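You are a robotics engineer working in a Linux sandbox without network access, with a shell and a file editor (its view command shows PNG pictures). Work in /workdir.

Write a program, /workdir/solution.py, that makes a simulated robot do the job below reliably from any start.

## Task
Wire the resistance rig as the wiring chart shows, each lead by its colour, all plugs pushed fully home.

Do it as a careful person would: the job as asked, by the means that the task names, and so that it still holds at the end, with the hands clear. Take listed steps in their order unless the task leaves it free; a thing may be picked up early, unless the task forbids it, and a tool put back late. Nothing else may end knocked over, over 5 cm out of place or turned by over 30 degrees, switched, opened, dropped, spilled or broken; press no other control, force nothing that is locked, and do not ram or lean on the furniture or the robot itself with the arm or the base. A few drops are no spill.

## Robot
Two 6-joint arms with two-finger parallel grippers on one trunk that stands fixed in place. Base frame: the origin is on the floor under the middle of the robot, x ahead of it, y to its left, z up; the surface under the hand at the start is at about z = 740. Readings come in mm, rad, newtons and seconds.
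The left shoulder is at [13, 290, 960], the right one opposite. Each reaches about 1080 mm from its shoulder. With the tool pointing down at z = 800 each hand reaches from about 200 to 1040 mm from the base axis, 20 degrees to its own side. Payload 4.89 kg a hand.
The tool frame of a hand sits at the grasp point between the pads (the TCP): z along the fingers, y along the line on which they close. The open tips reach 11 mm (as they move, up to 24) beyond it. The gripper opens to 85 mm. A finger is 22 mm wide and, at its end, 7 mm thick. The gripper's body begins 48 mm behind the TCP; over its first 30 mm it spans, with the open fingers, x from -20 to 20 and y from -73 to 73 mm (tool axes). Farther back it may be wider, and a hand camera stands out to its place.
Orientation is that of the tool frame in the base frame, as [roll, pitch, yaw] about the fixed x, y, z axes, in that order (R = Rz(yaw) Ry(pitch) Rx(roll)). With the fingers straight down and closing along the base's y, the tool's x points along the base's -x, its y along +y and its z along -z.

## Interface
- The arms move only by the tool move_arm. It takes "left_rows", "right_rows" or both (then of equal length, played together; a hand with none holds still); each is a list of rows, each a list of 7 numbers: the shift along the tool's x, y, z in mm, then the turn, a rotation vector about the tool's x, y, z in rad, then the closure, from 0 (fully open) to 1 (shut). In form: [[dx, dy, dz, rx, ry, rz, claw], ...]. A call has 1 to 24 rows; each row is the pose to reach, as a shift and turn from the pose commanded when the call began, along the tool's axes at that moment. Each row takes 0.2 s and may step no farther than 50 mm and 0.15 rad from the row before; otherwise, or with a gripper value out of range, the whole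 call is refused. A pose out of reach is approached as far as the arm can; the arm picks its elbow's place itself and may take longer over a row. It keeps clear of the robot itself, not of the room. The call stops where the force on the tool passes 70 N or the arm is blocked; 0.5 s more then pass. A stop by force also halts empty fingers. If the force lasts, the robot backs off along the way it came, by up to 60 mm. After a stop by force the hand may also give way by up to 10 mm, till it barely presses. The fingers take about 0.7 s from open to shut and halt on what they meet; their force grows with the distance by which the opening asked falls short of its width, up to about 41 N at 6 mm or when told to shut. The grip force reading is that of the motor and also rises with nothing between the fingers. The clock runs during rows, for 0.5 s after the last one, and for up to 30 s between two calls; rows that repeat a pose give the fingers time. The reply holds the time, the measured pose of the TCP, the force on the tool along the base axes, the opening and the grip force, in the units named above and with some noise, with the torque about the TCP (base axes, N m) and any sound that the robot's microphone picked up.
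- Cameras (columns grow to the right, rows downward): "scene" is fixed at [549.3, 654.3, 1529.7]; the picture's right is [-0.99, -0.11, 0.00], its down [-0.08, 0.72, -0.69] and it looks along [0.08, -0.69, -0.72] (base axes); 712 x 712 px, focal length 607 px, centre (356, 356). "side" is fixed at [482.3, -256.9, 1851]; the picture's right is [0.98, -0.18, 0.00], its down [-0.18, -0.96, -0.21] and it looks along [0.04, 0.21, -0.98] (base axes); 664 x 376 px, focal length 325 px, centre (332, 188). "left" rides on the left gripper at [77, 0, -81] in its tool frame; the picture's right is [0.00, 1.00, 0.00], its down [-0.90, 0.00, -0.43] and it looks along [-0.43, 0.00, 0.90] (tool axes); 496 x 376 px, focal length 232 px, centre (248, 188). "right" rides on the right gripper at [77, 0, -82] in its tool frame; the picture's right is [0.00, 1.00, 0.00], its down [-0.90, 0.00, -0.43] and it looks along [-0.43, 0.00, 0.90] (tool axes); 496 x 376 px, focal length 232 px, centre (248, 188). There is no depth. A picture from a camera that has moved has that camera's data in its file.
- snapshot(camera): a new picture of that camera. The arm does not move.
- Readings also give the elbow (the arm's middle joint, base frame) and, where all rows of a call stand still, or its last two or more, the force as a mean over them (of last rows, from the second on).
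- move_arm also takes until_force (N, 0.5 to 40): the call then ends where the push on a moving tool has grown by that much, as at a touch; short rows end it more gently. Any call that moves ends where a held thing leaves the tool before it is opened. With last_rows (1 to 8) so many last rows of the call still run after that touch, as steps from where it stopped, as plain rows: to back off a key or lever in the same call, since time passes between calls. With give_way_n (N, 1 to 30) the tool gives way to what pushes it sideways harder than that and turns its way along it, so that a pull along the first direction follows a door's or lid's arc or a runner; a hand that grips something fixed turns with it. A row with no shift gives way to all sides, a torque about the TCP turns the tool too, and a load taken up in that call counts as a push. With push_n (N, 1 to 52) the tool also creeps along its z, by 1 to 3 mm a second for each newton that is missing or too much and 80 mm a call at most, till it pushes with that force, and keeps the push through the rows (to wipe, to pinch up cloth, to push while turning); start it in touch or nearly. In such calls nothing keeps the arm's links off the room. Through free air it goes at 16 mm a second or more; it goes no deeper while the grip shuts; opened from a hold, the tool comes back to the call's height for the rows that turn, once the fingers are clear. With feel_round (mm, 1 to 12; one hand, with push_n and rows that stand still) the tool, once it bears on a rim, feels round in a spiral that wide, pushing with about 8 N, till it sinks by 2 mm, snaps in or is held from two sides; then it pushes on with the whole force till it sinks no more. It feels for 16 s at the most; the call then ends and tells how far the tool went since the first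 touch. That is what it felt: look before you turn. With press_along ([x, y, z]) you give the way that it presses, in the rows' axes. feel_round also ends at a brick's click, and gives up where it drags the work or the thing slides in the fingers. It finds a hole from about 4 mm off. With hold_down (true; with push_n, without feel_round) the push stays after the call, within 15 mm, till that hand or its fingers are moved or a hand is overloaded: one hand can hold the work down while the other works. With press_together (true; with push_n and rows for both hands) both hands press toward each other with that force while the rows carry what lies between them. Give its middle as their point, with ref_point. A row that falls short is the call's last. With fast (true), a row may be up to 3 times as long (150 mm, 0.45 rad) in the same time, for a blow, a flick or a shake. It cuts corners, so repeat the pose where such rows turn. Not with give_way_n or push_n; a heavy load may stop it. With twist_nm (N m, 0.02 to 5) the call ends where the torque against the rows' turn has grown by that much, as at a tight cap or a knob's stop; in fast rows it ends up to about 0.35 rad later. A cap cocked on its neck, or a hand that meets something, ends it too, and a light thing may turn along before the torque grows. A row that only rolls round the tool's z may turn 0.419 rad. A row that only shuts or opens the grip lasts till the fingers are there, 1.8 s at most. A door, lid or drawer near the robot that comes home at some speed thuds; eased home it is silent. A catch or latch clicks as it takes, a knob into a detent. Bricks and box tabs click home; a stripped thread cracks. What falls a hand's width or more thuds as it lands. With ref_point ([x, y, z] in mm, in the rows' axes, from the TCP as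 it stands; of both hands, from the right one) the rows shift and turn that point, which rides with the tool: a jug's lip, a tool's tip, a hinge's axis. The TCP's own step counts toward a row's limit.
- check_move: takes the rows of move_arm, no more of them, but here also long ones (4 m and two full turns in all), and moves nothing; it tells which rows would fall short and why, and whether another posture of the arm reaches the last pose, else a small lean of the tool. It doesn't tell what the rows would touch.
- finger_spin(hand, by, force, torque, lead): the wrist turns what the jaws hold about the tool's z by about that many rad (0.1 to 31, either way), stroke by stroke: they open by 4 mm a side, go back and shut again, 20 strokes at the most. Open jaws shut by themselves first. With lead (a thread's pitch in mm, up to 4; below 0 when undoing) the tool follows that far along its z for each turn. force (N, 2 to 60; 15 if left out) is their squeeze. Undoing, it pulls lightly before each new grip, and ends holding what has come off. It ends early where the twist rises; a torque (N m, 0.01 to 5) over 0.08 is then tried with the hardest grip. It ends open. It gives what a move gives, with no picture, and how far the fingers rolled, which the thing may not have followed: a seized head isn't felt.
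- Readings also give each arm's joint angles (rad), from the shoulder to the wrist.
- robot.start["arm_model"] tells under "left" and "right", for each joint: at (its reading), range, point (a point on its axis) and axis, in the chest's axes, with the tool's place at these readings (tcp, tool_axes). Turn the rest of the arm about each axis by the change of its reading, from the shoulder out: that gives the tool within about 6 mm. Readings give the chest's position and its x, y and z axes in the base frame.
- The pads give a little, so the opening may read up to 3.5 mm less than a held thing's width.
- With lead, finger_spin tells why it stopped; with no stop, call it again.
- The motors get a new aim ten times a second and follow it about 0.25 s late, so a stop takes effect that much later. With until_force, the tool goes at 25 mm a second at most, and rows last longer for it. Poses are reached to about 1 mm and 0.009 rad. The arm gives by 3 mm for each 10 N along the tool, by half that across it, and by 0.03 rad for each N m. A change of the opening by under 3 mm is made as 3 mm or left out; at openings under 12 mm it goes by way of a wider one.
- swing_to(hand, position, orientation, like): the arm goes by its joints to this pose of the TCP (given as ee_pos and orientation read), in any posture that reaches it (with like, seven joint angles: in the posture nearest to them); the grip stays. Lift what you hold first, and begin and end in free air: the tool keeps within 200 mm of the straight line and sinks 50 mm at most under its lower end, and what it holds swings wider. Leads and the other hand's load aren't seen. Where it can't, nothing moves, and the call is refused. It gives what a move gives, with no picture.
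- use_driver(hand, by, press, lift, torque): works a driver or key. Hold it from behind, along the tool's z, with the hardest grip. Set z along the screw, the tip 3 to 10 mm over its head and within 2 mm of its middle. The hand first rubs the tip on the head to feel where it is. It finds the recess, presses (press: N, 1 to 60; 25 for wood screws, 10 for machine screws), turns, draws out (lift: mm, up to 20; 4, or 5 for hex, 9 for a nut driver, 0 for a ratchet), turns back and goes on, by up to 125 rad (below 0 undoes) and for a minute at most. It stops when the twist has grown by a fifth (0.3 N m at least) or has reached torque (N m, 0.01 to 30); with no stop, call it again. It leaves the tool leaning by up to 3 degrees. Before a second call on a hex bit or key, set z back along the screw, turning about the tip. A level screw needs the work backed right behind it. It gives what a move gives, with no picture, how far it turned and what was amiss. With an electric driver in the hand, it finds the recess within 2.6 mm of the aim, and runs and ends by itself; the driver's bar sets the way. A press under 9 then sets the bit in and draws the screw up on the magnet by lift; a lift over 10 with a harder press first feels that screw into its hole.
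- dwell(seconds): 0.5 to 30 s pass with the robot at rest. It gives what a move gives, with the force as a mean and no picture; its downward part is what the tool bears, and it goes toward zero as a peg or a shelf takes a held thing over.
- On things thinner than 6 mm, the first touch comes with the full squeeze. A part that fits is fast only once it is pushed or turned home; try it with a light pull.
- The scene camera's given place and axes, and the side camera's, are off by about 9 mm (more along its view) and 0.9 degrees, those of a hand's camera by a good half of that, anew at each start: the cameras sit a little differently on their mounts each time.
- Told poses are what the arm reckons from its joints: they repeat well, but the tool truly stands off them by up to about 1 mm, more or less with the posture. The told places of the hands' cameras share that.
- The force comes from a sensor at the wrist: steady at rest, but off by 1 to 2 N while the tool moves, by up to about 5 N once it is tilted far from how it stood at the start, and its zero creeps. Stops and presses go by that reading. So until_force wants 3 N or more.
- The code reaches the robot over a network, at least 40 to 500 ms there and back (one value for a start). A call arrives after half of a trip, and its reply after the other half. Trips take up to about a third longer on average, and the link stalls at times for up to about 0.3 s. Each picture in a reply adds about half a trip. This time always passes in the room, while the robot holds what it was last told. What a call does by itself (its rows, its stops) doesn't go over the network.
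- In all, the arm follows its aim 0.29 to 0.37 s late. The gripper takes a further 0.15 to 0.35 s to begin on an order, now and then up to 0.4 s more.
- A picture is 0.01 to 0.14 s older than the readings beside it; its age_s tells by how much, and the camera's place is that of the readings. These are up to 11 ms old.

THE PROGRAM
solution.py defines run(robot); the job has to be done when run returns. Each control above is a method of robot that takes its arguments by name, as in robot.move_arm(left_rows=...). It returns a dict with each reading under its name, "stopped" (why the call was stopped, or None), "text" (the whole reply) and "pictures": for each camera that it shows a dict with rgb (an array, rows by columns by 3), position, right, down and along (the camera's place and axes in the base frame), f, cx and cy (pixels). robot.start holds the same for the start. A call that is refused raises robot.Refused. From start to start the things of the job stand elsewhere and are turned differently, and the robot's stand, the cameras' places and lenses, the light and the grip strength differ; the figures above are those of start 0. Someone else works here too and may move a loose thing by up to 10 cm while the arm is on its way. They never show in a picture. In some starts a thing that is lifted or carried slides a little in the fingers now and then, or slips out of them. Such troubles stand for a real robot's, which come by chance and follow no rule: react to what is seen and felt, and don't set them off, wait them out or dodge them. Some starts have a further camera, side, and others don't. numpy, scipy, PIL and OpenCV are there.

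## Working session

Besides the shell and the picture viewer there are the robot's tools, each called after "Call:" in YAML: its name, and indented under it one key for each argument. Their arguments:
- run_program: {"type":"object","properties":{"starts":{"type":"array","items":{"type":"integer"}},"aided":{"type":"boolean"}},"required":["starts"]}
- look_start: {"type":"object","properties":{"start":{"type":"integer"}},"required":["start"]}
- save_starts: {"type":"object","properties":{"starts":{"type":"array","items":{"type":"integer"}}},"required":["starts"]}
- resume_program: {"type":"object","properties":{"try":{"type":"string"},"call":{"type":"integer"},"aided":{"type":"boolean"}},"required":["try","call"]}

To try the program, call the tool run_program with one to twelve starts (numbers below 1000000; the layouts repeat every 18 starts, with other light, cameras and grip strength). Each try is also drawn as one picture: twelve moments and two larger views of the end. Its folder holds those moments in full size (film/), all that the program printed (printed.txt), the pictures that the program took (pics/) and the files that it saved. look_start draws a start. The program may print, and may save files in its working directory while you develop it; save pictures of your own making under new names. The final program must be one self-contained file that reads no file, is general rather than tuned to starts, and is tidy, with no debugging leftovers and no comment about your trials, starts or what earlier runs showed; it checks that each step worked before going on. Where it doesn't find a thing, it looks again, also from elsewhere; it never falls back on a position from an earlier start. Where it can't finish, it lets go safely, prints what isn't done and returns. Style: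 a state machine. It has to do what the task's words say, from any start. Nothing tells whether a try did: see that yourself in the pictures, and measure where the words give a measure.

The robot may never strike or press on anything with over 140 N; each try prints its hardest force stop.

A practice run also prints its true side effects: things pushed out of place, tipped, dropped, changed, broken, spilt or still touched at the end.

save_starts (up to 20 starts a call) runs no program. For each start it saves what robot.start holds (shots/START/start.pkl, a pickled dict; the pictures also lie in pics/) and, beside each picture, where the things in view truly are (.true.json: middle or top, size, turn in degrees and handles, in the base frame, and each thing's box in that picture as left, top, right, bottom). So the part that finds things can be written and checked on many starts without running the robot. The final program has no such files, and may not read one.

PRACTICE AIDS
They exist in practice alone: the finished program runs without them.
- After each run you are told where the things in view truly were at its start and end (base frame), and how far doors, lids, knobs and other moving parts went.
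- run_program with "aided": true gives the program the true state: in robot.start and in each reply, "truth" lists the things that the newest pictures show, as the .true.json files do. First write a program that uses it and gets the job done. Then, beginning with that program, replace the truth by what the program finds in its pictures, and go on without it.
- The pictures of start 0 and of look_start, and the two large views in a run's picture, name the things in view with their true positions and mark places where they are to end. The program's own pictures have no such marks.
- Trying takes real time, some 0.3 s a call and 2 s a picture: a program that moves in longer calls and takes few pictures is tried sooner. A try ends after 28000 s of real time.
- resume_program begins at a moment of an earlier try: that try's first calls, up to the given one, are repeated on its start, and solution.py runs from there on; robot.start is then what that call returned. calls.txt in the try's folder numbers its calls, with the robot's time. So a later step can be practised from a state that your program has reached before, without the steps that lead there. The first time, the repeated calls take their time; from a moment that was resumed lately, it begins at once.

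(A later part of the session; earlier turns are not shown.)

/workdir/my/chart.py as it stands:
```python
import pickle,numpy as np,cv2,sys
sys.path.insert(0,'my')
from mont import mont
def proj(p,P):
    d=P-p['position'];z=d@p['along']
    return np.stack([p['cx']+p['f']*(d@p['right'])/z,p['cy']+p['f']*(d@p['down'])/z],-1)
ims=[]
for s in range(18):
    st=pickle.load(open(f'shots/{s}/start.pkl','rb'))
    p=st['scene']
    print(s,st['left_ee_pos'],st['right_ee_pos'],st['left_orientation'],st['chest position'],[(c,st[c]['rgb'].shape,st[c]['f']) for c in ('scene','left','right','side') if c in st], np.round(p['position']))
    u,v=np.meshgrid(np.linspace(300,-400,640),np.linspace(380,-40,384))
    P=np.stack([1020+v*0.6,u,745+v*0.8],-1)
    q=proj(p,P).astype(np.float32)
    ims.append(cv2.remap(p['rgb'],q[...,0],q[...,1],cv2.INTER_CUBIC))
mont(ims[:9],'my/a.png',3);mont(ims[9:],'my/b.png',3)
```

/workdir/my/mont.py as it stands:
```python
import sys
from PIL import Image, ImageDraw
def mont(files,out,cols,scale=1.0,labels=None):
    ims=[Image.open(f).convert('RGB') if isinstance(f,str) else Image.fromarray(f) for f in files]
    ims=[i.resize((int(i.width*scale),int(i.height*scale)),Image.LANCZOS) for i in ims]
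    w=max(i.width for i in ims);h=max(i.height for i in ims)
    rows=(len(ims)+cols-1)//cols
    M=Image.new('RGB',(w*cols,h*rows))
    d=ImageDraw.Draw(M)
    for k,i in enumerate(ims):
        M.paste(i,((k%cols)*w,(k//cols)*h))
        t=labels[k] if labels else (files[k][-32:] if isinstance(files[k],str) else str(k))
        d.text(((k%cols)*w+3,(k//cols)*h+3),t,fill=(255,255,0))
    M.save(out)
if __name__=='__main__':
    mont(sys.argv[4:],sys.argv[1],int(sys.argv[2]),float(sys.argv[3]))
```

View /workdir/my/a.png

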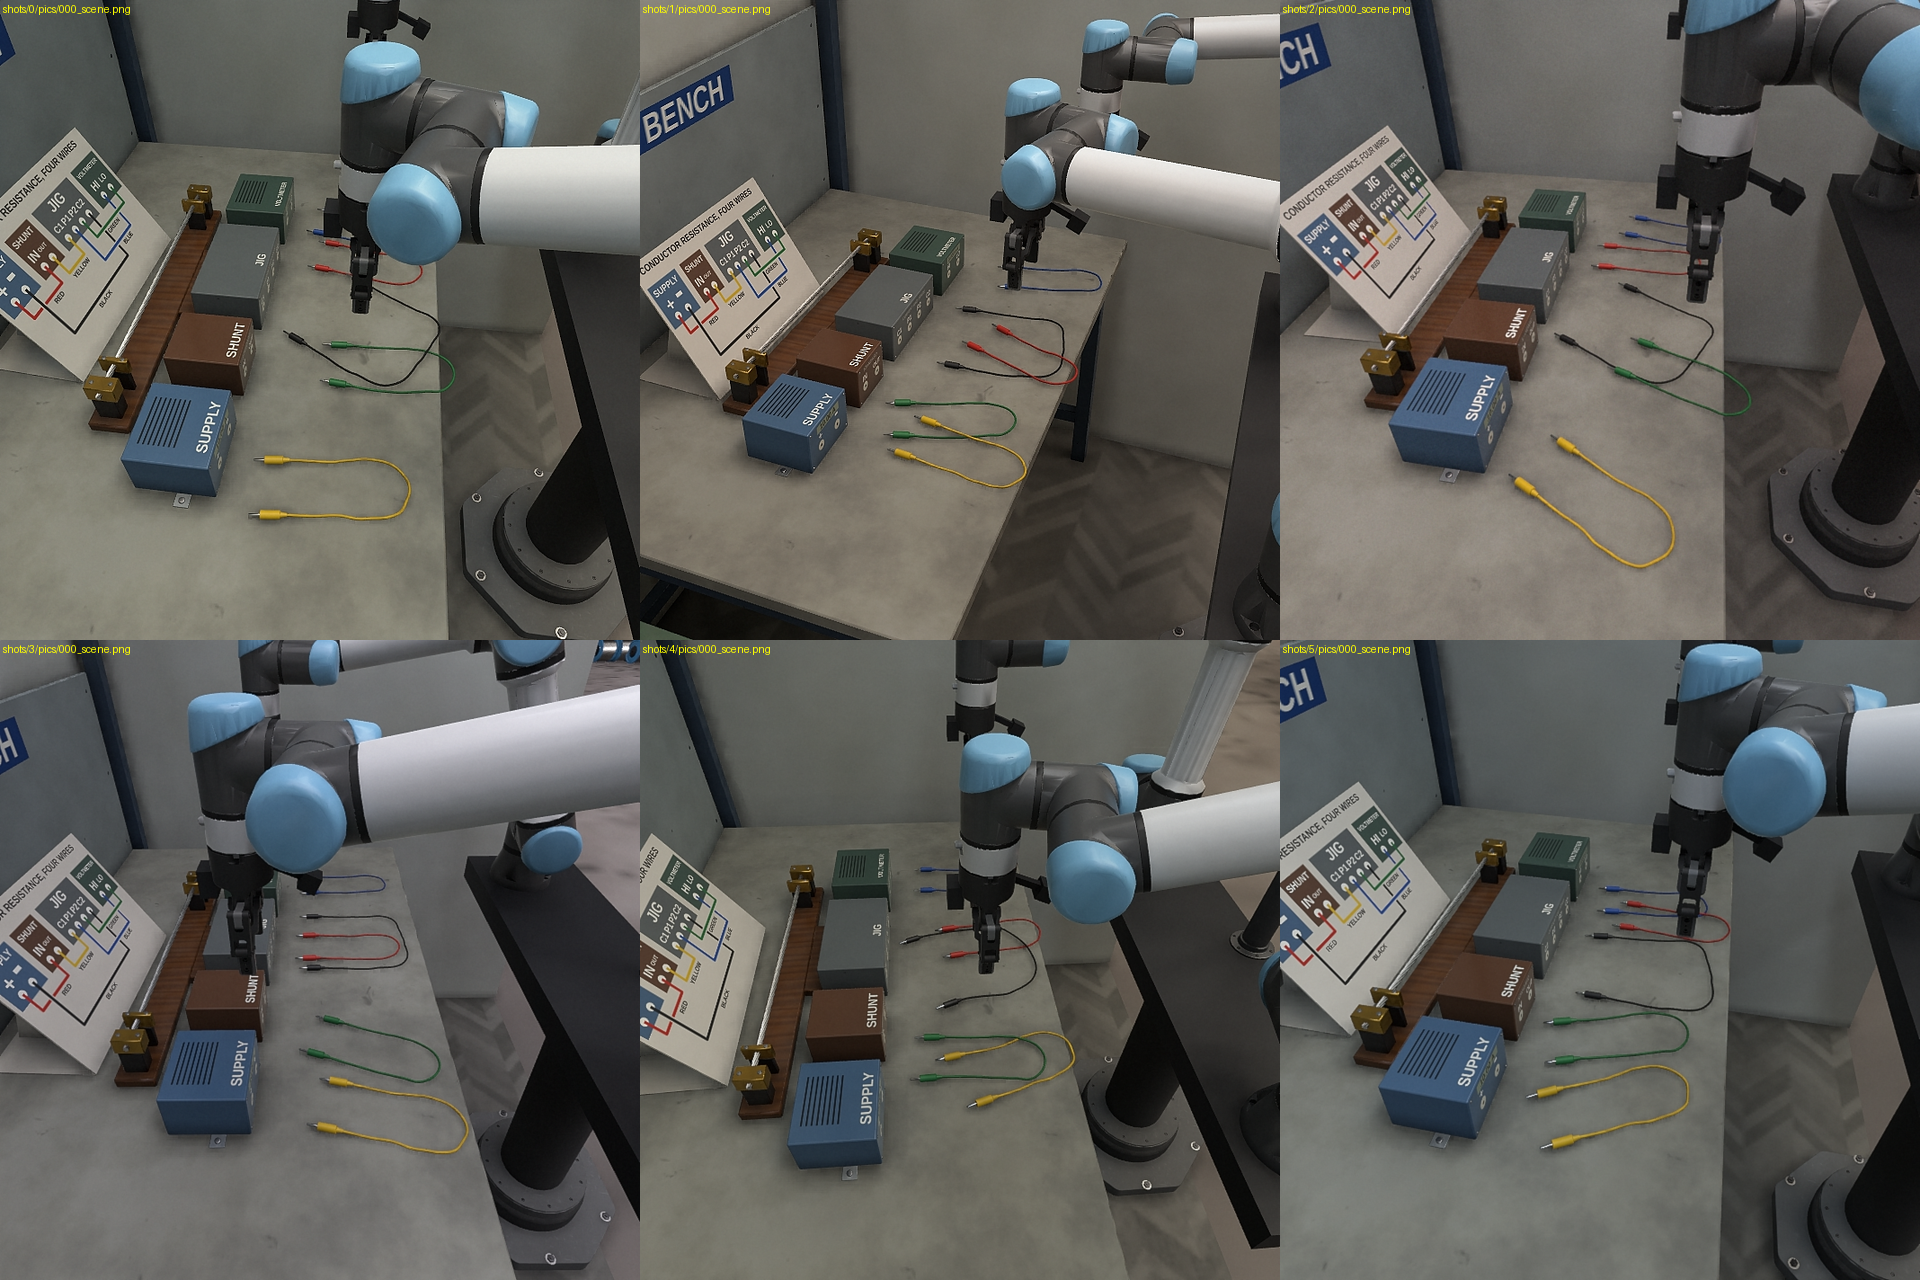

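View /workdir/my/b.png

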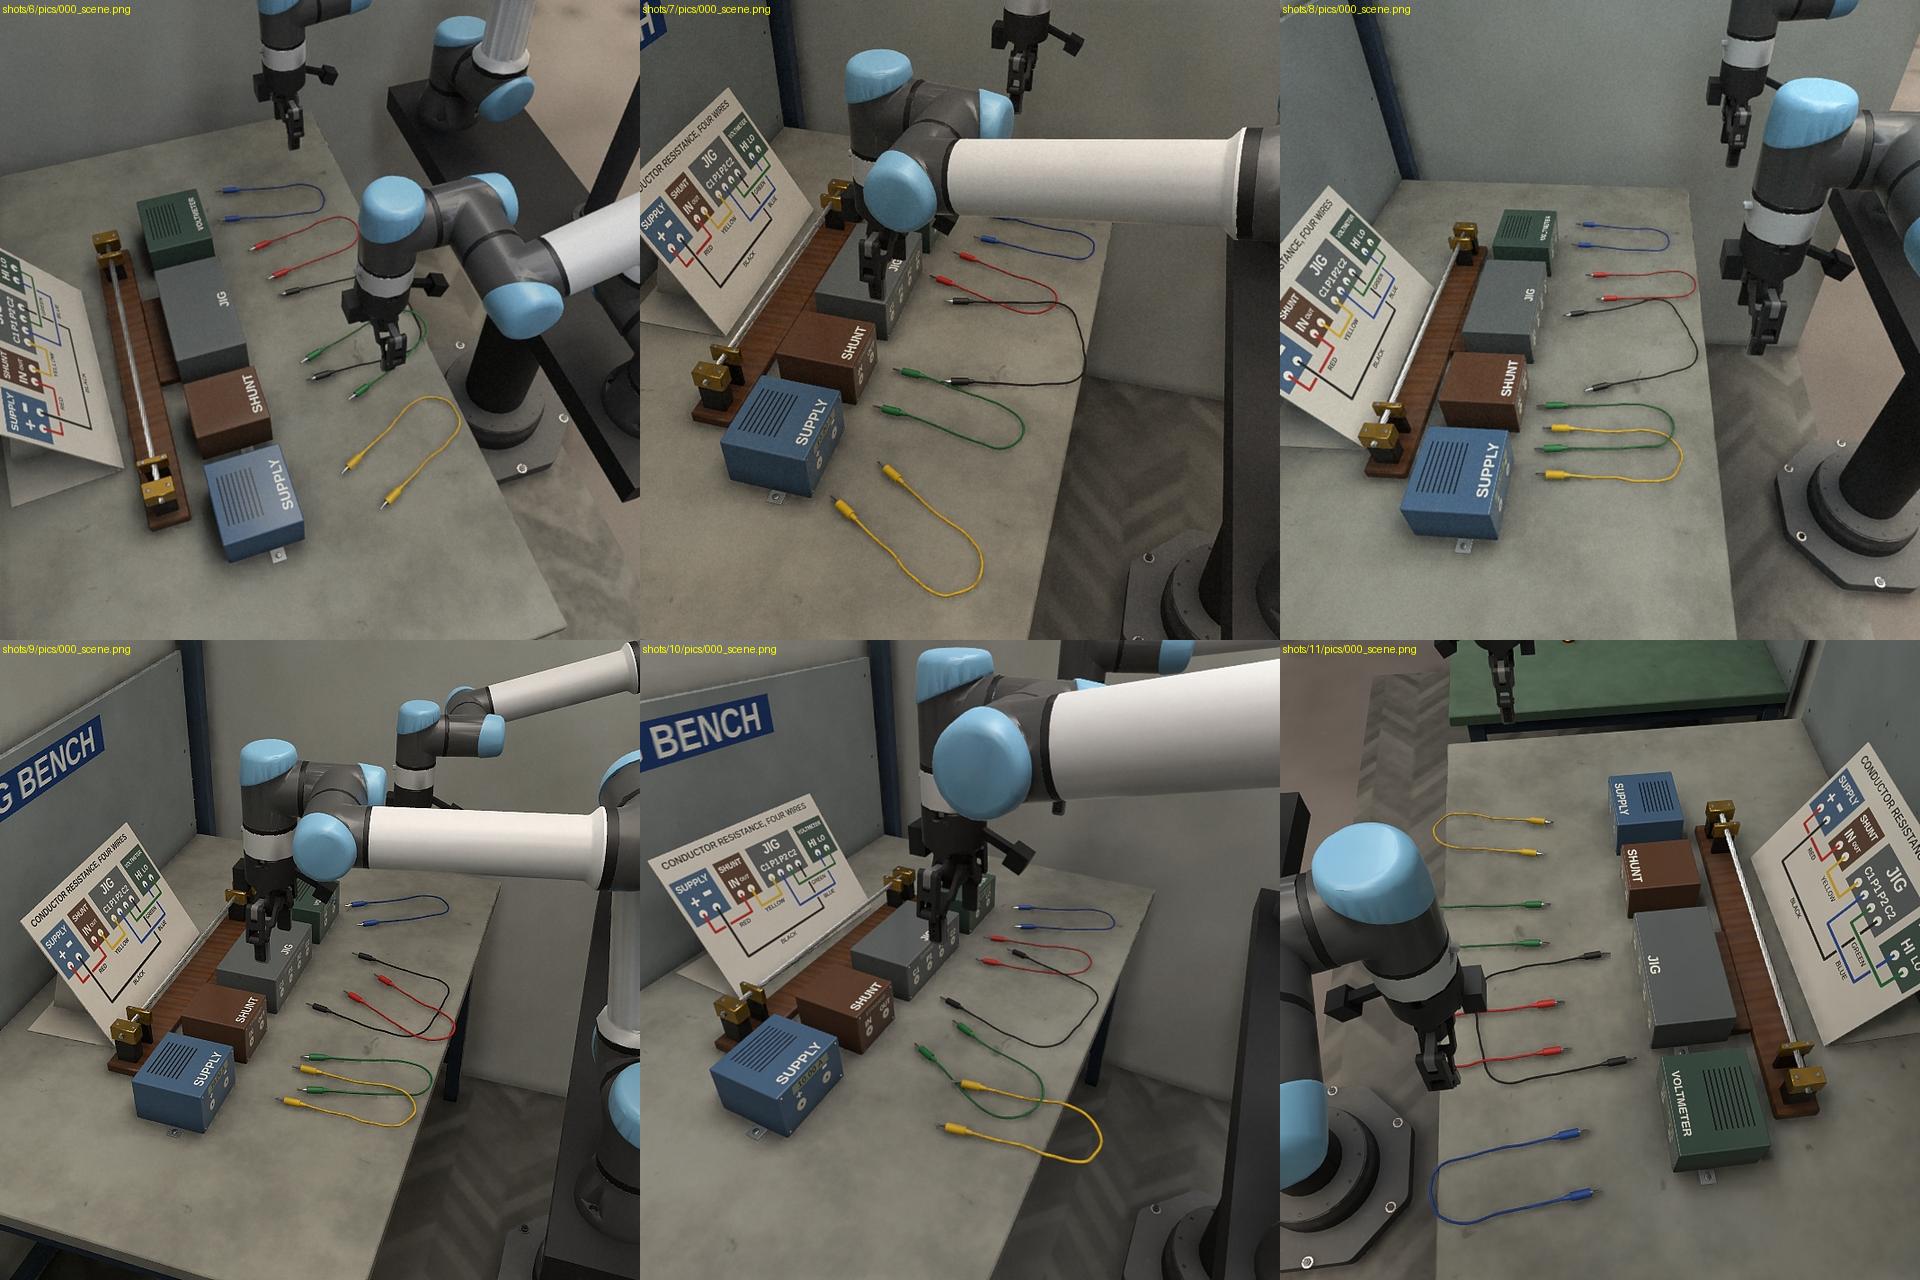

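View /workdir/my/c.png

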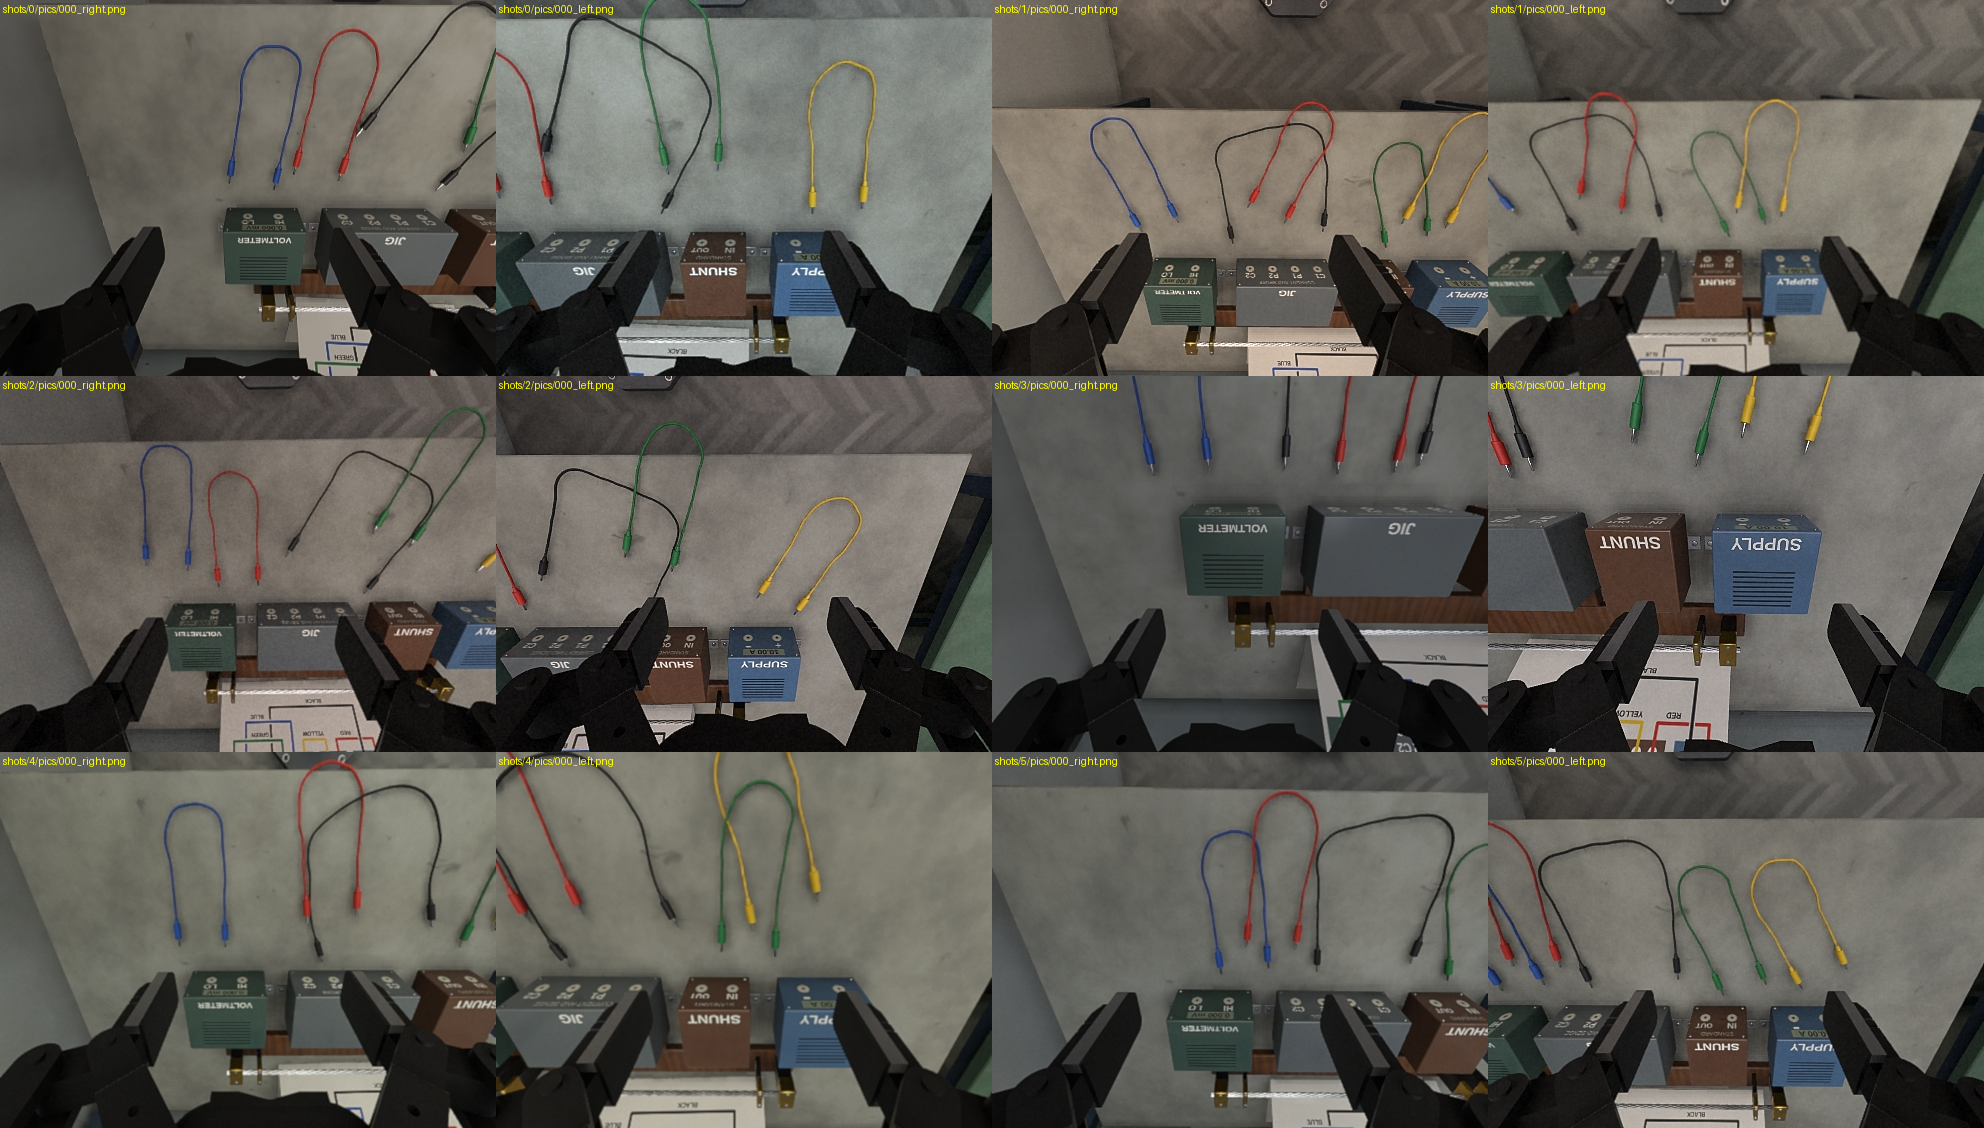

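```bash
cd /workdir; sed -i "s/p=st\['scene'\]/pp=st['pictures'];p=pp['scene']/; s/\[(c,st\[c\]\['rgb'\].shape,st\[c\]\['f'\]) for c in ('scene','left','right','side') if c in st\]/[(c,pp[c]['rgb'].shape[:2],pp[c]['f']) for c in pp]/; s/,st\['left_orientation'\],st\['chest position'\]//" my/chart.py; sed -i "s/mont(ims\[:9\].*/mont(ims,'my\/a.png',4,0.7)/" my/chart.py; python3 my/chart.py
```

```text
0 [551.4, 100.4, 1030.4] [572.5, -430.0, 1081.0] [('scene', (712, 712), 606.6), ('right', (376, 496), 231.7), ('left', (376, 496), 231.7), ('side', (376, 664), 324.7)] [ 549.  654. 1530.]
1 [541.2, 145.5, 1109.5] [516.0, -218.4, 1102.7] [('scene', (712, 712), 978.1), ('right', (376, 496), 231.7), ('left', (376, 496), 231.7), ('side', (376, 664), 460.7)] [ 234. 1292. 1800.]
2 [522.4, 388.7, 1056.5] [553.2, -90.8, 1124.9] [('scene', (712, 712), 589.6), ('right', (376, 496), 231.7), ('left', (376, 496), 231.7), ('side', (376, 664), 326.2)] [ 546.  911. 1394.]
3 [679.0, 191.3, 1025.9] [703.6, -387.6, 1052.5] [('scene', (712, 712), 533.2), ('right', (376, 496), 231.7), ('left', (376, 496), 231.7), ('side', (376, 664), 304.8)] [ 584.  717. 1399.]
4 [526.6, 193.8, 1018.6] [500.7, -251.5, 1065.2] [('scene', (712, 712), 558.8), ('right', (376, 496), 231.7), ('left', (376, 496), 231.7), ('side', (376, 664), 516.5)] [ 614.  718. 1528.]
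5 [543.0, 138.9, 1036.8] [577.4, -306.0, 1050.4] [('scene', (712, 712), 624.8), ('right', (376, 496), 231.7), ('left', (376, 496), 231.7), ('side', (376, 664), 325.7)] [ 539.  767. 1455.]
6 [528.3, 285.6, 1027.3] [518.5, -214.6, 1027.4] [('scene', (712, 712), 805.8), ('right', (376, 496), 231.7), ('left', (376, 496), 231.7), ('side', (376, 664), 502.8)] [ 801.  826. 1934.]
7 [672.5, 215.5, 1039.5] [585.7, -253.8, 1091.7] [('scene', (712, 712), 895.5), ('right', (376, 496), 231.7), ('left', (376, 496), 231.7), ('side', (376, 664), 494.9)] [ 380. 1031. 1704.]
8 [553.1, 263.9, 1049.6] [543.0, -142.4, 1089.7] [('scene', (712, 712), 579.1), ('right', (376, 496), 231.7), ('left', (376, 496), 231.7), ('side', (376, 664), 516.5)] [ 723.  759. 1527.]
9 [629.5, 379.2, 1127.5] [543.4, -137.2, 1028.0] [('scene', (712, 712), 978.1), ('right', (376, 496), 231.7), ('left', (376, 496), 231.7), ('side', (376, 664), 502.3)] [ 220. 1390. 1841.]
10 [566.0, 299.2, 1061.8] [548.9, -112.4, 1091.5] [('scene', (712, 712), 607.1), ('right', (376, 496), 231.7), ('left', (376, 496), 231.7), ('side', (376, 664), 272.2)] [ 299.  838. 1412.]
11 [615.7, 438.5, 1052.5] [530.9, -179.6, 1059.3] [('scene', (712, 712), 690.0), ('right', (376, 496), 231.7), ('left', (376, 496), 231.7), ('side', (376, 664), 319.5)] [ 663. -486. 1677.]
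12 [543.7, 136.6, 1088.0] [634.1, -495.0, 1071.9] [('scene', (712, 712), 631.5), ('right', (376, 496), 231.7), ('left', (376, 496), 231.7), ('side', (376, 664), 365.3)] [ 271.  603. 1454.]
13 [670.4, 320.5, 1072.3] [533.2, -172.6, 1112.4] [('scene', (712, 712), 730.1), ('right', (376, 496), 231.7), ('left', (376, 496), 231.7), ('side', (376, 664), 516.5)] [ 576. -556. 1670.]
14 [547.6, 119.6, 1091.2] [505.4, -241.6, 1095.9] [('scene', (712, 712), 617.4), ('right', (376, 496), 231.7), ('left', (376, 496), 231.7), ('side', (376, 664), 516.5)] [ 528.  654. 1545.]
15 [540.3, 149.4, 1079.7] [596.9, -234.1, 1100.4] [('scene', (712, 712), 584.1), ('right', (376, 496), 231.7), ('left', (376, 496), 231.7), ('side', (376, 664), 492.8)] [ 736.  685. 1513.]
16 [590.8, 359.3, 1088.0] [541.8, -143.6, 1125.5] [('scene', (712, 712), 578.6), ('right', (376, 496), 231.7), ('left', (376, 496), 231.7), ('side', (376, 664), 359.7)] [ 627.  862. 1450.]
17 [535.4, 165.2, 1106.4] [608.6, -331.5, 1030.4] [('scene', (712, 712), 593.9), ('right', (376, 496), 231.7), ('left', (376, 496), 231.7), ('side', (376, 664), 322.9)] [ 680.  534. 1675.]
```

View /workdir/my/a.png

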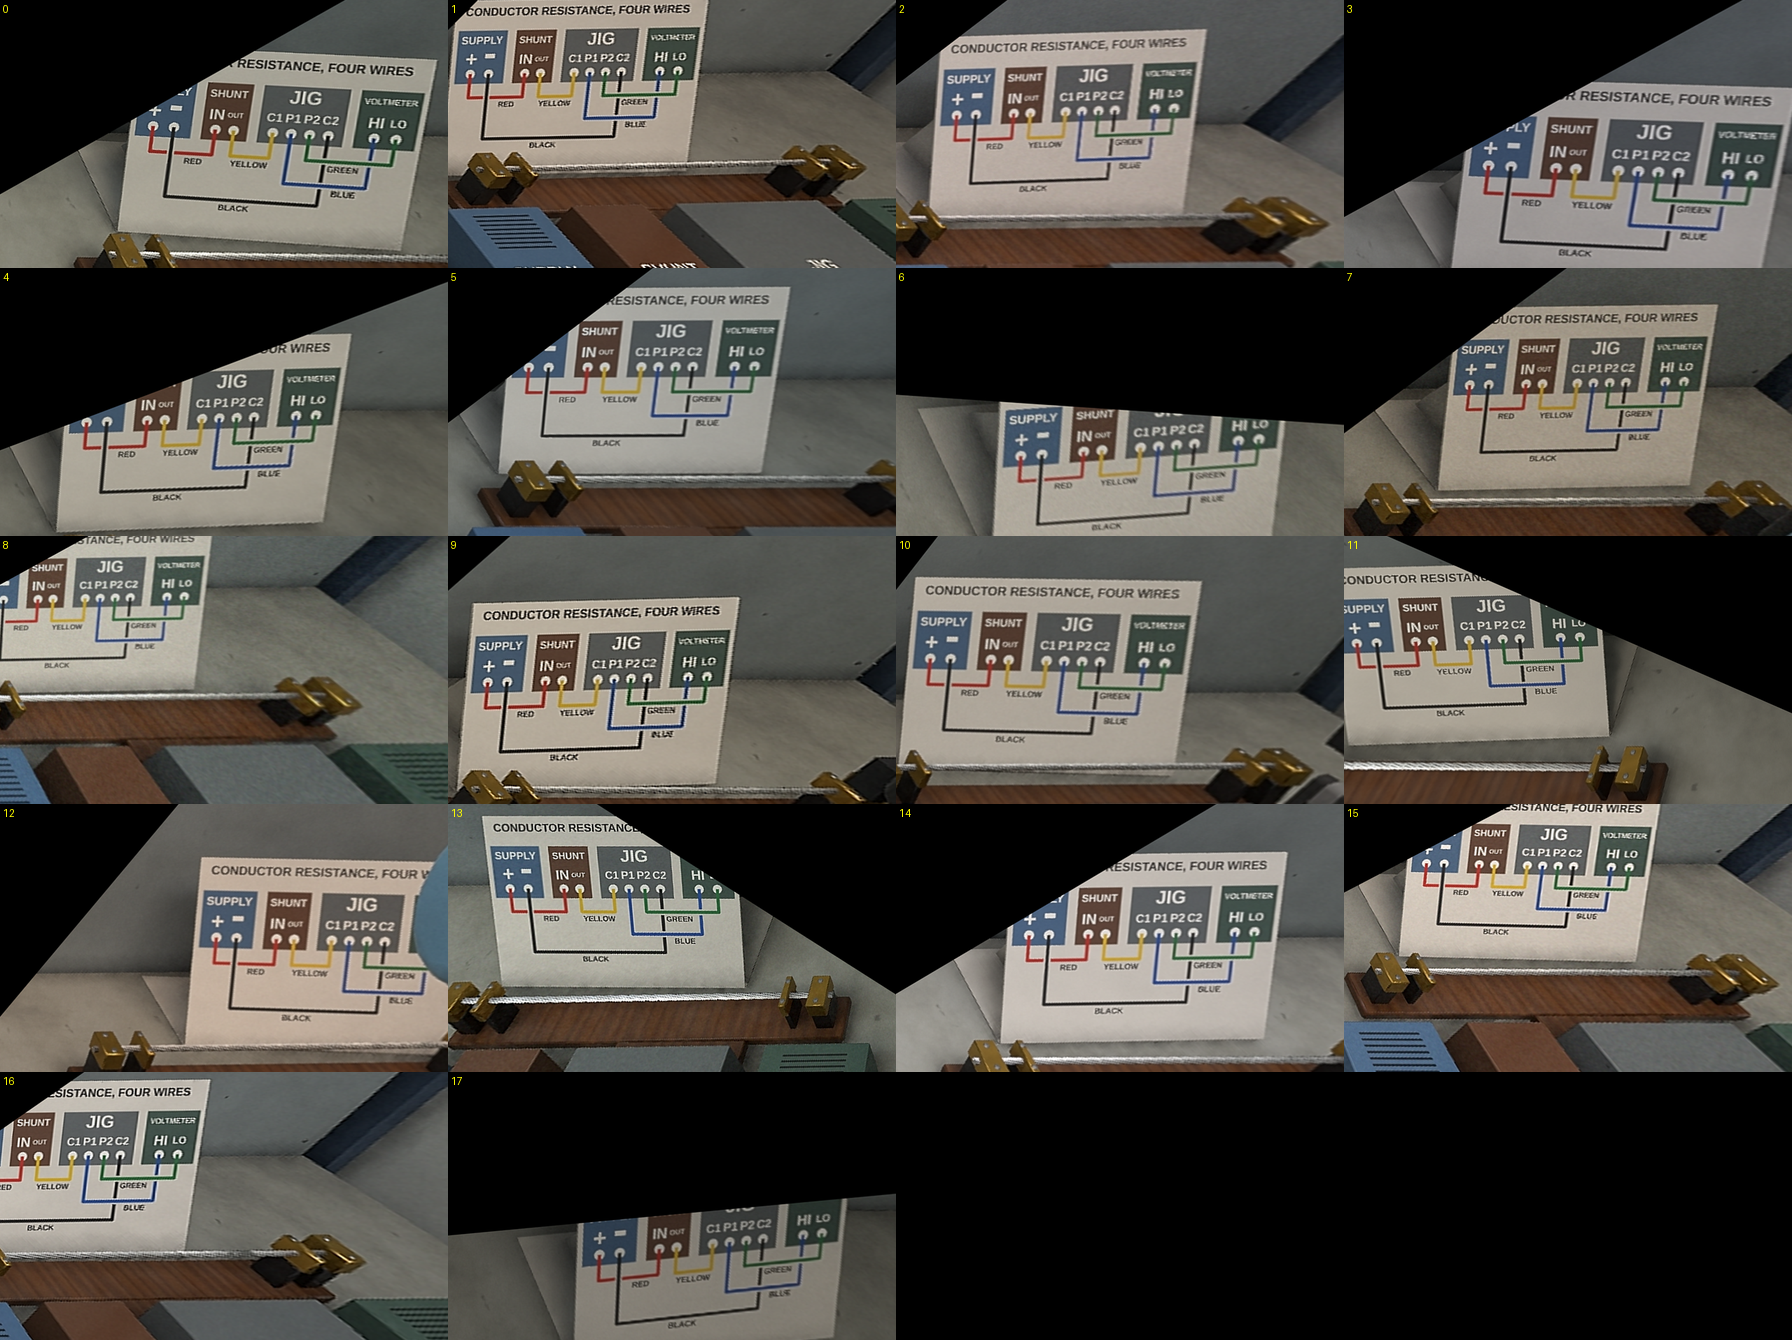

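```bash
cd /workdir; python3 -c "
import json,glob
for s in range(18):
    T={}
    for f in glob.glob(f'shots/{s}/pics/*.true.json'):
        for t in json.load(open(f))['things']:
            T[(t['name'],tuple(t['centre']))]=t
    print(s,' '.join(f\"{k[0][:3]}({k[1][0]:.0f},{k[1][1]:.0f},{k[1][2]:.0f},{t['yaw']+90:.0f})\" for k,t in sorted(T.items()) if 'plug' in k[0]), set(k[0] for k in T if 'plug' not in k[0] and 'lead' not in k[0]))
"
```

```text
0 bla(570,-221,746,-30) bla(677,-39,746,-30) blu(660,-463,746,-9) blu(674,-374,746,-9) gre(588,59,746,-6) gre(594,-31,746,4) red(640,-338,746,-8) red(653,-248,746,-8) yel(662,314,746,7) yel(673,224,746,7) set()
1 bla(732,-31,746,4) bla(768,-238,746,9) blu(711,-363,746,17) blu(738,-449,746,17) gre(743,202,746,17) gre(777,116,746,21) red(673,-190,746,-24) red(711,-110,746,-19) yel(710,147,747,-9) yel(719,247,746,-5) set()
2 bla(649,0,746,-27) bla(745,187,746,-27) blu(663,-313,746,-9) blu(677,-224,746,-9) gre(598,173,747,-21) gre(629,256,746,-20) red(717,-73,746,2) red(719,-163,746,2) yel(691,426,746,-28) yel(734,506,746,-28) set()
3 bla(606,-110,746,1) bla(611,-320,746,1) blu(614,-442,746,5) blu(621,-532,746,5) gre(570,51,746,-19) gre(600,136,746,-19) red(616,-146,746,1) red(618,-236,746,1) yel(562,199,746,-13) yel(582,287,746,-13) set()
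4 bla(571,78,746,21) bla(646,-118,746,21) blu(607,-393,746,-1) blu(609,-303,746,-1) gre(612,158,746,-2) gre(622,247,746,2) red(548,-62,746,9) red(562,-152,746,9) yel(526,300,746,17) yel(576,205,746,11) set()
5 bla(698,22,746,-1) bla(719,-155,746,7) blu(712,-249,746,7) blu(727,-338,746,7) gre(711,182,746,21) gre(736,99,746,18) red(669,-287,746,-3) red(671,-198,746,-1) yel(677,328,746,29) yel(721,249,746,29) set()
6 bla(570,-53,746,0) bla(574,157,746,2) blu(621,-379,746,-11) blu(638,-291,746,-11) gre(515,212,746,20) gre(576,109,746,17) red(580,-105,746,10) red(597,-194,746,10) yel(536,424,746,27) yel(578,344,746,27) set()
7 bla(600,112,746,15) bla(650,-91,747,13) blu(639,-390,746,-4) blu(645,-301,746,-4) gre(684,114,746,-3) gre(689,204,746,-3) red(673,-231,746,-15) red(697,-144,746,-15) yel(648,323,746,-30) yel(693,401,746,-30) set()
8 bla(763,148,746,20) bla(825,-50,746,14) blu(827,-389,746,-2) blu(831,-299,746,-2) gre(836,285,746,6) gre(845,195,746,6) red(757,-103,746,6) red(786,-184,746,5) yel(826,334,746,1) yel(828,244,746,1) set()
9 bla(635,-156,746,-10) bla(671,51,746,-10) blu(664,-289,746,34) blu(714,-364,746,34) gre(603,285,746,16) gre(628,199,746,16) red(570,-85,746,-29) red(613,-7,746,-26) yel(630,327,746,1) yel(631,236,746,1) set()
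10 bla(616,-100,746,-13) bla(669,114,746,-12) blu(640,-211,746,24) blu(677,-293,746,24) gre(617,169,746,-21) gre(650,253,746,-21) red(660,-43,746,8) red(682,-132,746,13) yel(533,374,746,11) yel(550,287,746,11) set()
11 bla(724,118,746,4) bla(740,-91,746,4) blu(652,-201,746,5) blu(661,-290,746,5) gre(617,157,746,-6) gre(626,246,746,-6) red(634,28,746,2) red(637,-61,746,2) yel(625,379,746,-15) yel(649,466,746,-15) set()
12 bla(644,-11,746,7) bla(652,-213,746,11) blu(578,-318,746,3) blu(586,-409,746,4) gre(542,42,746,7) gre(552,-60,746,9) red(659,-358,746,-8) red(675,-269,746,-8) yel(560,273,746,16) yel(585,186,746,16) set()
13 bla(717,-4,746,-15) bla(770,199,746,-15) blu(758,-272,746,18) blu(785,-358,746,18) gre(717,152,746,-8) gre(729,241,746,-7) red(684,-243,746,-29) red(727,-164,746,-29) yel(776,441,746,9) yel(791,352,746,9) set()
14 bla(606,81,747,13) bla(644,-141,746,9) blu(599,-352,746,15) blu(622,-440,746,15) gre(638,25,746,-18) gre(665,111,746,-17) red(620,-204,746,8) red(632,-293,746,8) yel(686,249,746,-6) yel(695,338,746,-6) set()
15 bla(721,33,746,35) bla(843,-138,746,36) blu(748,-446,746,-22) blu(782,-362,746,-22) gre(816,143,746,-7) gre(827,232,746,-6) red(766,-117,746,15) red(789,-206,747,11) yel(726,184,746,4) yel(729,257,746,-4) set()
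16 bla(680,23,746,-27) bla(775,210,746,-27) blu(737,-273,746,-5) blu(745,-184,746,1) gre(666,173,746,-2) gre(670,263,746,-2) red(689,-127,746,10) red(697,-49,746,14) yel(673,318,746,-17) yel(700,404,746,-17) set()
17 bla(582,141,746,15) bla(643,-59,746,16) blu(607,-360,746,22) blu(640,-444,746,22) gre(606,78,746,-7) gre(616,-16,746,-11) red(606,-286,746,-23) red(641,-203,746,-23) yel(564,241,746,-17) yel(591,327,746,-17) set()
```

```bash
cd /workdir; cat > my/base.py <<'E'
import numpy as np, cv2, time, pickle
from scipy.spatial.transform import Rotation as Rot

def tool_axes(yaw=0.0, tilt=0.0):
    down = np.diag([-1.0, 1.0, -1.0])
    return Rot.from_euler('z', yaw).as_matrix() @ Rot.from_euler('y', -tilt).as_matrix() @ down

class Arm:
    def __init__(s, robot, side):
        s.robot, s.side = robot, side
        s.claw = 0.0
        s.take(robot.start)
    def take(s, r):
        s.r = r
        s.p = np.array(r[s.side + '_ee_pos'], float)
        s.R = Rot.from_euler('xyz', r[s.side + '_orientation']).as_matrix()
        s.F = np.array(r[s.side + '_contact_force'], float)
        s.T = np.array(r[s.side + '_ft_torque'], float)
        s.w = r[s.side + '_grip_width']
        return r
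    def go(s, p, R=None, claw=None, step=45., hold=0, **kw):
        R = s.R if R is None else R
        if claw is not None: s.claw = claw
        while True:
            d = s.R.T @ (np.array(p, float) - s.p)
            rv = Rot.from_matrix(s.R.T @ R).as_rotvec()
            n = int(max(1, np.ceil(np.linalg.norm(d) / step), np.ceil(np.linalg.norm(rv) / 0.13)))
            rows = [list(map(float, np.r_[d * k / n, rv * k / n, s.claw])) for k in range(1, n + 1)]
            rows += [rows[-1]] * hold
            t=time.time()
            r = s.take(s.robot.move_arm(**{s.side + '_rows': rows[:24]}, **kw))
            print(s.side,'go',np.round(p,1),'->',s.p,np.round(Rot.from_matrix(R.T@s.R).as_rotvec(),4),'F',s.F,'w',s.w,r['stopped'],'clock',r['clock'],'real %.1f'%(time.time()-t))
            if len(rows) <= 24 or r['stopped']: return r
    def look(s, cam=None):
        return s.robot.snapshot(camera=cam or s.side)['pictures'][cam or s.side]
E
cat my/base.py > solution.py; cat >> solution.py <<'E'
def run(robot):
    L=Arm(robot,'left');R=Arm(robot,'right')
    r=R.go([600,-430,950],tool_axes(0,0.3))
    print(r['text']); print(r.keys(), type(r['pictures']), list(r['pictures'].keys()))
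    t=time.time();R.look();print('snap',time.time()-t)
    R.go([670,-400,840],tool_axes(0,0.35)); R.look()
    R.go([690,-400,800],tool_axes(0,0.35)); R.look()
    R.go([690,-400,800],tool_axes(0,0.35),claw=0.85,hold=4); R.look(); R.look('scene')
    R.go([640,-200,830],tool_axes(0,0.35),claw=0); R.look()
    R.go([640,-300,1000],tool_axes(0,0.6),claw=0); R.look()
    L.go([640,30,830],tool_axes(0,0.35)); L.look()
    L.go([680,180,800],tool_axes(0,0.35)); L.look(); L.look('scene')
    L.go([600,150,780],tool_axes(0,0.35),claw=0.85,hold=3); L.look('scene')
    r=L.go([600,150,740],step=3,until_force=5); L.look('scene');print(r['text'])
    L.go([600,150,780],tool_axes(0,0),claw=0.85)
    r=L.go([600,150,740],step=3,until_force=5); L.look('scene');print(r['text'])
    L.go([600,100,1000],tool_axes(0,0.9),claw=0); L.look()
E
```

```text
(no output)
```

Call:
run_program:
  starts: [0]

```text
start 0: the program ran to its end; ended at 24 s after 27 calls; force stops 0; side effects: none; picture: runs/002_start0/film.png
truly, at the start (base frame, mm): red patch lead middle [517.0, -274.0, 743.0]; red banana plug middle [653.0, -248.0, 746.0], turned -98.0 degrees; red banana plug middle [640.0, -338.0, 746.0], turned -98.0 degrees; yellow patch lead middle [537.0, 253.0, 743.0]; yellow banana plug middle [662.0, 314.0, 746.0], turned -83.0 degrees; yellow banana plug middle [673.0, 224.0, 746.0], turned -83.0 degrees; black patch lead middle [493.0, -55.0, 743.0]; black banana plug middle [677.0, -39.0, 746.0], turned -120.0 degrees; black banana plug middle [570.0, -221.0, 746.0], turned -120.0 degrees; blue patch lead middle [537.0, -398.0, 743.0]; blue banana plug middle [674.0, -374.0, 746.0], turned -99.0 degrees; blue banana plug middle [660.0, -463.0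, 746.0], turned -99.0 degrees; green patch lead middle [460.0, 10.0, 742.0]; green banana plug middle [588.0, 59.0, 746.0], turned -96.0 degrees; green banana plug middle [594.0, -31.0, 746.0], turned -86.0 degrees
truly, at the end (base frame, mm): red patch lead middle [517.0, -274.0, 743.0]; red banana plug middle [653.0, -248.0, 746.0], turned -98.0 degrees; red banana plug middle [640.0, -338.0, 746.0], turned -98.0 degrees; yellow patch lead middle [537.0, 253.0, 743.0]; yellow banana plug middle [662.0, 314.0, 746.0], turned -83.0 degrees; yellow banana plug middle [673.0, 224.0, 746.0], turned -83.0 degrees; black patch lead middle [493.0, -55.0, 743.0]; black banana plug middle [677.0, -39.0, 746.0], turned -120.0 degrees; black banana plug middle [570.0, -221.0, 746.0], turned -120.0 degrees; blue patch lead middle [537.0, -398.0, 743.0]; blue banana plug middle [674.0, -374.0, 746.0], turned -99.0 degrees; blue banana plug middle [660.0, -463.0, 746.0], turned -99.0 degrees; green patch lead middle [460.0, 10.0, 742.0]; green banana plug middle [588.0, 59.0, 746.0], turned -96.0 degrees; green banana plug middle [594.0, -31.0, 746.0], turned -86.0 degrees
 as much as was asked; the commanded pose now lies on the row's line, as far along as the tool got clock 17.5 real 2.0
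clock: 17.5
left_ee_pos: [600.0, 150.1, 766.2]
left_orientation: [-3.14, 0.351, -3.14]
left_contact_force: [0.6, 0.5, 1.7]
left_ft_torque: [-0.05, 0.15, 0.01]
left_grip_width: 12.9
left_finger_force: 0.0
left_joint angles: [0.278, 0.604, 0.0, 2.068, 3.011, 1.665, 0.264]
left_elbow: [289.9, 346.9, 1310.0]
right_ee_pos: [639.7, -300.5, 999.8]
right_orientation: [-3.14, 0.598, -3.14]
right_contact_force: [-1.2, -0.4, 0.2]
right_ft_torque: [0.02, -0.14, 0.01]
right_grip_width: 85.1
right_finger_force: 0.1
right_joint angles: [-0.033, 0.108, 0.0, 2.119, 2.824, 1.552, -0.03]
right_elbow: [106.0, -415.2, 1383.0]
left joints allow a turn about the tool's z of: [3.316, -2.793]
chest position: [-0.1, -0.0, 959.9]
chest axes: [[1.0, 0.0, 0.0], [0.0, 1.0, 0.0], [0.0, 0.0, 1.0]]
stopped in row 7 (left hand): the force on the tool changed by as much as was asked; the commanded pose now lies on the row's line, as far along as the tool got
left go [600 150 780] -> [599.3 149.6 779.9] [-0.0066 -0.      0.0006] F [-0.4  0.  -0.4] w 12.9 None clock 19.0 real 1.6
left go [600 150 740] -> [600. 150. 764.] [0. 0. 0.] F [0.  0.2 0.9] w 12.9 stopped in row 8 (left hand): the force on the tool changed by as much as was asked; the commanded pose now lies on the row's line, as far along as the tool got clock 21.2 real 2.2
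clock: 21.2
left_ee_pos: [600.0, 150.0, 764.0]
left_orientation: [3.135, 0.0, 3.141]
left_contact_force: [0.0, 0.2, 0.9]
left_ft_torque: [-0.03, -0.01, 0.01]
left_grip_width: 12.9
left_finger_force: 0.1
left_joint angles: [0.243, 0.604, 0.0, 1.854, 2.456, 1.578, 0.243]
left_elbow: [292.9, 355.1, 1310.0]
right_ee_pos: [639.7, -300.4, 999.8]
right_orientation: [-3.14, 0.598, -3.14]
right_contact_force: [-1.3, -0.1, 0.2]
right_ft_torque: [-0.01, -0.16, -0.01]
right_grip_width: 85.1
right_finger_force: 0.1
right_joint angles: [-0.033, 0.108, 0.0, 2.119, 2.824, 1.552, -0.03]
right_elbow: [105.9, -415.0, 1383.1]
left joints allow a turn about the tool's z of: [3.142, -2.793]
chest position: [-0.1, -0.0, 959.9]
chest axes: [[1.0, 0.0, 0.0], [0.0, 1.0, 0.0], [0.0, 0.0, 1.0]]
stopped in row 8 (left hand): the force on the tool changed by as much as was asked; the commanded pose now lies on the row's line, as far along as the tool got
left go [ 600  100 1000] -> [ 599.9  101.1 1000.6] [ 0.0039  0.001  -0.0053] F [0.8 1.  0.5] w 85.1 None clock 23.5 real 2.3
```

```bash
cd /workdir; ls runs/002_start0 runs/002_start0/pics; head -32 runs/002_start0/printed.txt | tail -32 | cut -c1-250 | grep -v "^left_\|^right_"; grep " go " runs/002_start0/printed.txt | cut -c1-200; head -5 runs/002_start0/calls.txt | cut -c1-300
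```

```text
runs/002_start0:
calls.txt
film
film.png
pics
printed.txt
solution.py

runs/002_start0/pics:
000_left.json
000_left.png
000_right.json
000_right.png
000_scene.json
000_scene.png
000_side.json
000_side.png
002_right.json
002_right.png
004_right.json
004_right.png
006_right.json
006_right.png
009_right.json
009_right.png
010_scene.json
010_scene.png
012_right.json
012_right.png
014_right.json
014_right.png
017_left.json
017_left.png
019_left.json
019_left.png
020_scene.json
020_scene.png
022_scene.json
022_scene.png
024_scene.json
024_scene.png
027_scene.json
027_scene.png
029_left.json
029_left.png
right go [ 600 -430  950] -> [ 599.2 -429.4  950.7] [-0.0001  0.005  -0.0015] F [-0.8 -0.6  0. ] w 85.1 None clock 1.4 real 1.4
clock: 1.4
right joints allow a turn about the tool's z of: [3.316, -2.618]
chest position: [-0.1, -0.0, 959.9]
chest axes: [[1.0, 0.0, -0.0001], [0.0, 1.0, 0.0], [0.0001, 0.0, 1.0]]
dict_keys(['stopped', 'text', 'clock', 'left_ee_pos', 'left_orientation', 'left_contact_force', 'left_ft_torque', 'left_grip_width', 'left_finger_force', 'left_joint angles', 'left_elbow', 'right_ee_pos', 'right_orientation', 'right_contact_force', '
snap 0.8275423049926758
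right go [ 670 -400  840] -> [ 670.8 -400.8  838.9] [-0.0004  0.001   0.0006] F [-0.9 -0.5  0.6] w 85.1 None clock 2.8 real 1.3
right go [ 690 -400  800] -> [ 690.  -399.7  800.8] [ 0.0001 -0.003   0.0015] F [-1.  -0.7  0.2] w 85.1 None clock 3.9 real 1.1
right go [ 690 -400  800] -> [ 690.3 -399.9  799.7] [-0.002  -0.004   0.0015] F [-0.9 -0.1  0. ] w 12.5 None clock 5.8 real 1.7
right go [ 640 -200  830] -> [ 639.9 -200.   829.3] [ 0.0037  0.001  -0.0053] F [-1.  -0.7  0.3] w 85.1 None clock 7.8 real 1.9
right go [ 640 -300 1000] -> [ 639.6 -300.6  999.8] [-0.0003  0.002  -0.0013] F [-1.5  0.2  0.3] w 85.1 None clock 9.6 real 2.0
left go [640  30 830] -> [639.9  30.5 830.5] [-0.0028  0.006  -0.0034] F [0.  1.  0.6] w 85.1 None clock 11.7 real 2.1
left go [680 180 800] -> [681.  179.2 800. ] [ 0.0037 -0.006   0.0004] F [-0.1  0.7  0.3] w 85.1 None clock 13.4 real 1.9
left go [600 150 780] -> [599.8 150.9 779.5] [ 0.001  -0.001  -0.0015] F [0.8 0.9 0.4] w 12.9 None clock 15.4 real 1.8
left go [600 150 740] -> [600.  150.1 766.2] [0. 0. 0.] F [0.6 0.5 1.7] w 12.9 stopped in row 7 (left hand): the force on the tool changed by as much as was asked; the commanded pose now lies on the row's line, as far along as the tool got clock 17.5
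right go [ 600 -430  950] -> [ 599.2 -429.4  950.7] [-0.0001  0.005  -0.0015] F [-0.8 -0.6  0. ] w 85.1 None clock 1.4 real 1.4
right go [ 670 -400  840] -> [ 670.8 -400.8  838.9] [-0.0004  0.001   0.0006] F [-0.9 -0.5  0.6] w 85.1 None clock 2.8 real 1.3
right go [ 690 -400  800] -> [ 690.  -399.7  800.8] [ 0.0001 -0.003   0.0015] F [-1.  -0.7  0.2] w 85.1 None clock 3.9 real 1.1
right go [ 690 -400  800] -> [ 690.3 -399.9  799.7] [-0.002  -0.004   0.0015] F [-0.9 -0.1  0. ] w 12.5 None clock 5.8 real 1.7
right go [ 640 -200  830] -> [ 639.9 -200.   829.3] [ 0.0037  0.001  -0.0053] F [-1.  -0.7  0.3] w 85.1 None clock 7.8 real 1.9
right go [ 640 -300 1000] -> [ 639.6 -300.6  999.8] [-0.0003  0.002  -0.0013] F [-1.5  0.2  0.3] w 85.1 None clock 9.6 real 2.0
left go [640  30 830] -> [639.9  30.5 830.5] [-0.0028  0.006  -0.0034] F [0.  1.  0.6] w 85.1 None clock 11.7 real 2.1
left go [680 180 800] -> [681.  179.2 800. ] [ 0.0037 -0.006   0.0004] F [-0.1  0.7  0.3] w 85.1 None clock 13.4 real 1.9
left go [600 150 780] -> [599.8 150.9 779.5] [ 0.001  -0.001  -0.0015] F [0.8 0.9 0.4] w 12.9 None clock 15.4 real 1.8
left go [600 150 740] -> [600.  150.1 766.2] [0. 0. 0.] F [0.6 0.5 1.7] w 12.9 stopped in row 7 (left hand): the force on the tool changed by as much as was asked; the commanded pose now lies on the r
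left go [600 150 780] -> [599.3 149.6 779.9] [-0.0066 -0.      0.0006] F [-0.4  0.  -0.4] w 12.9 None clock 19.0 real 1.6
left go [600 150 740] -> [600. 150. 764.] [0. 0. 0.] F [0.  0.2 0.9] w 12.9 stopped in row 8 (left hand): the force on the tool changed by as much as was asked; the commanded pose now lies on the row'
left go [ 600  100 1000] -> [ 599.9  101.1 1000.6] [ 0.0039  0.001  -0.0053] F [0.8 1.  0.5] w 85.1 None clock 23.5 real 2.3
1 1.4 s move_arm
2 1.4 s snapshot
3 2.8 s move_arm
4 2.9 s snapshot
5 3.9 s move_arm
```

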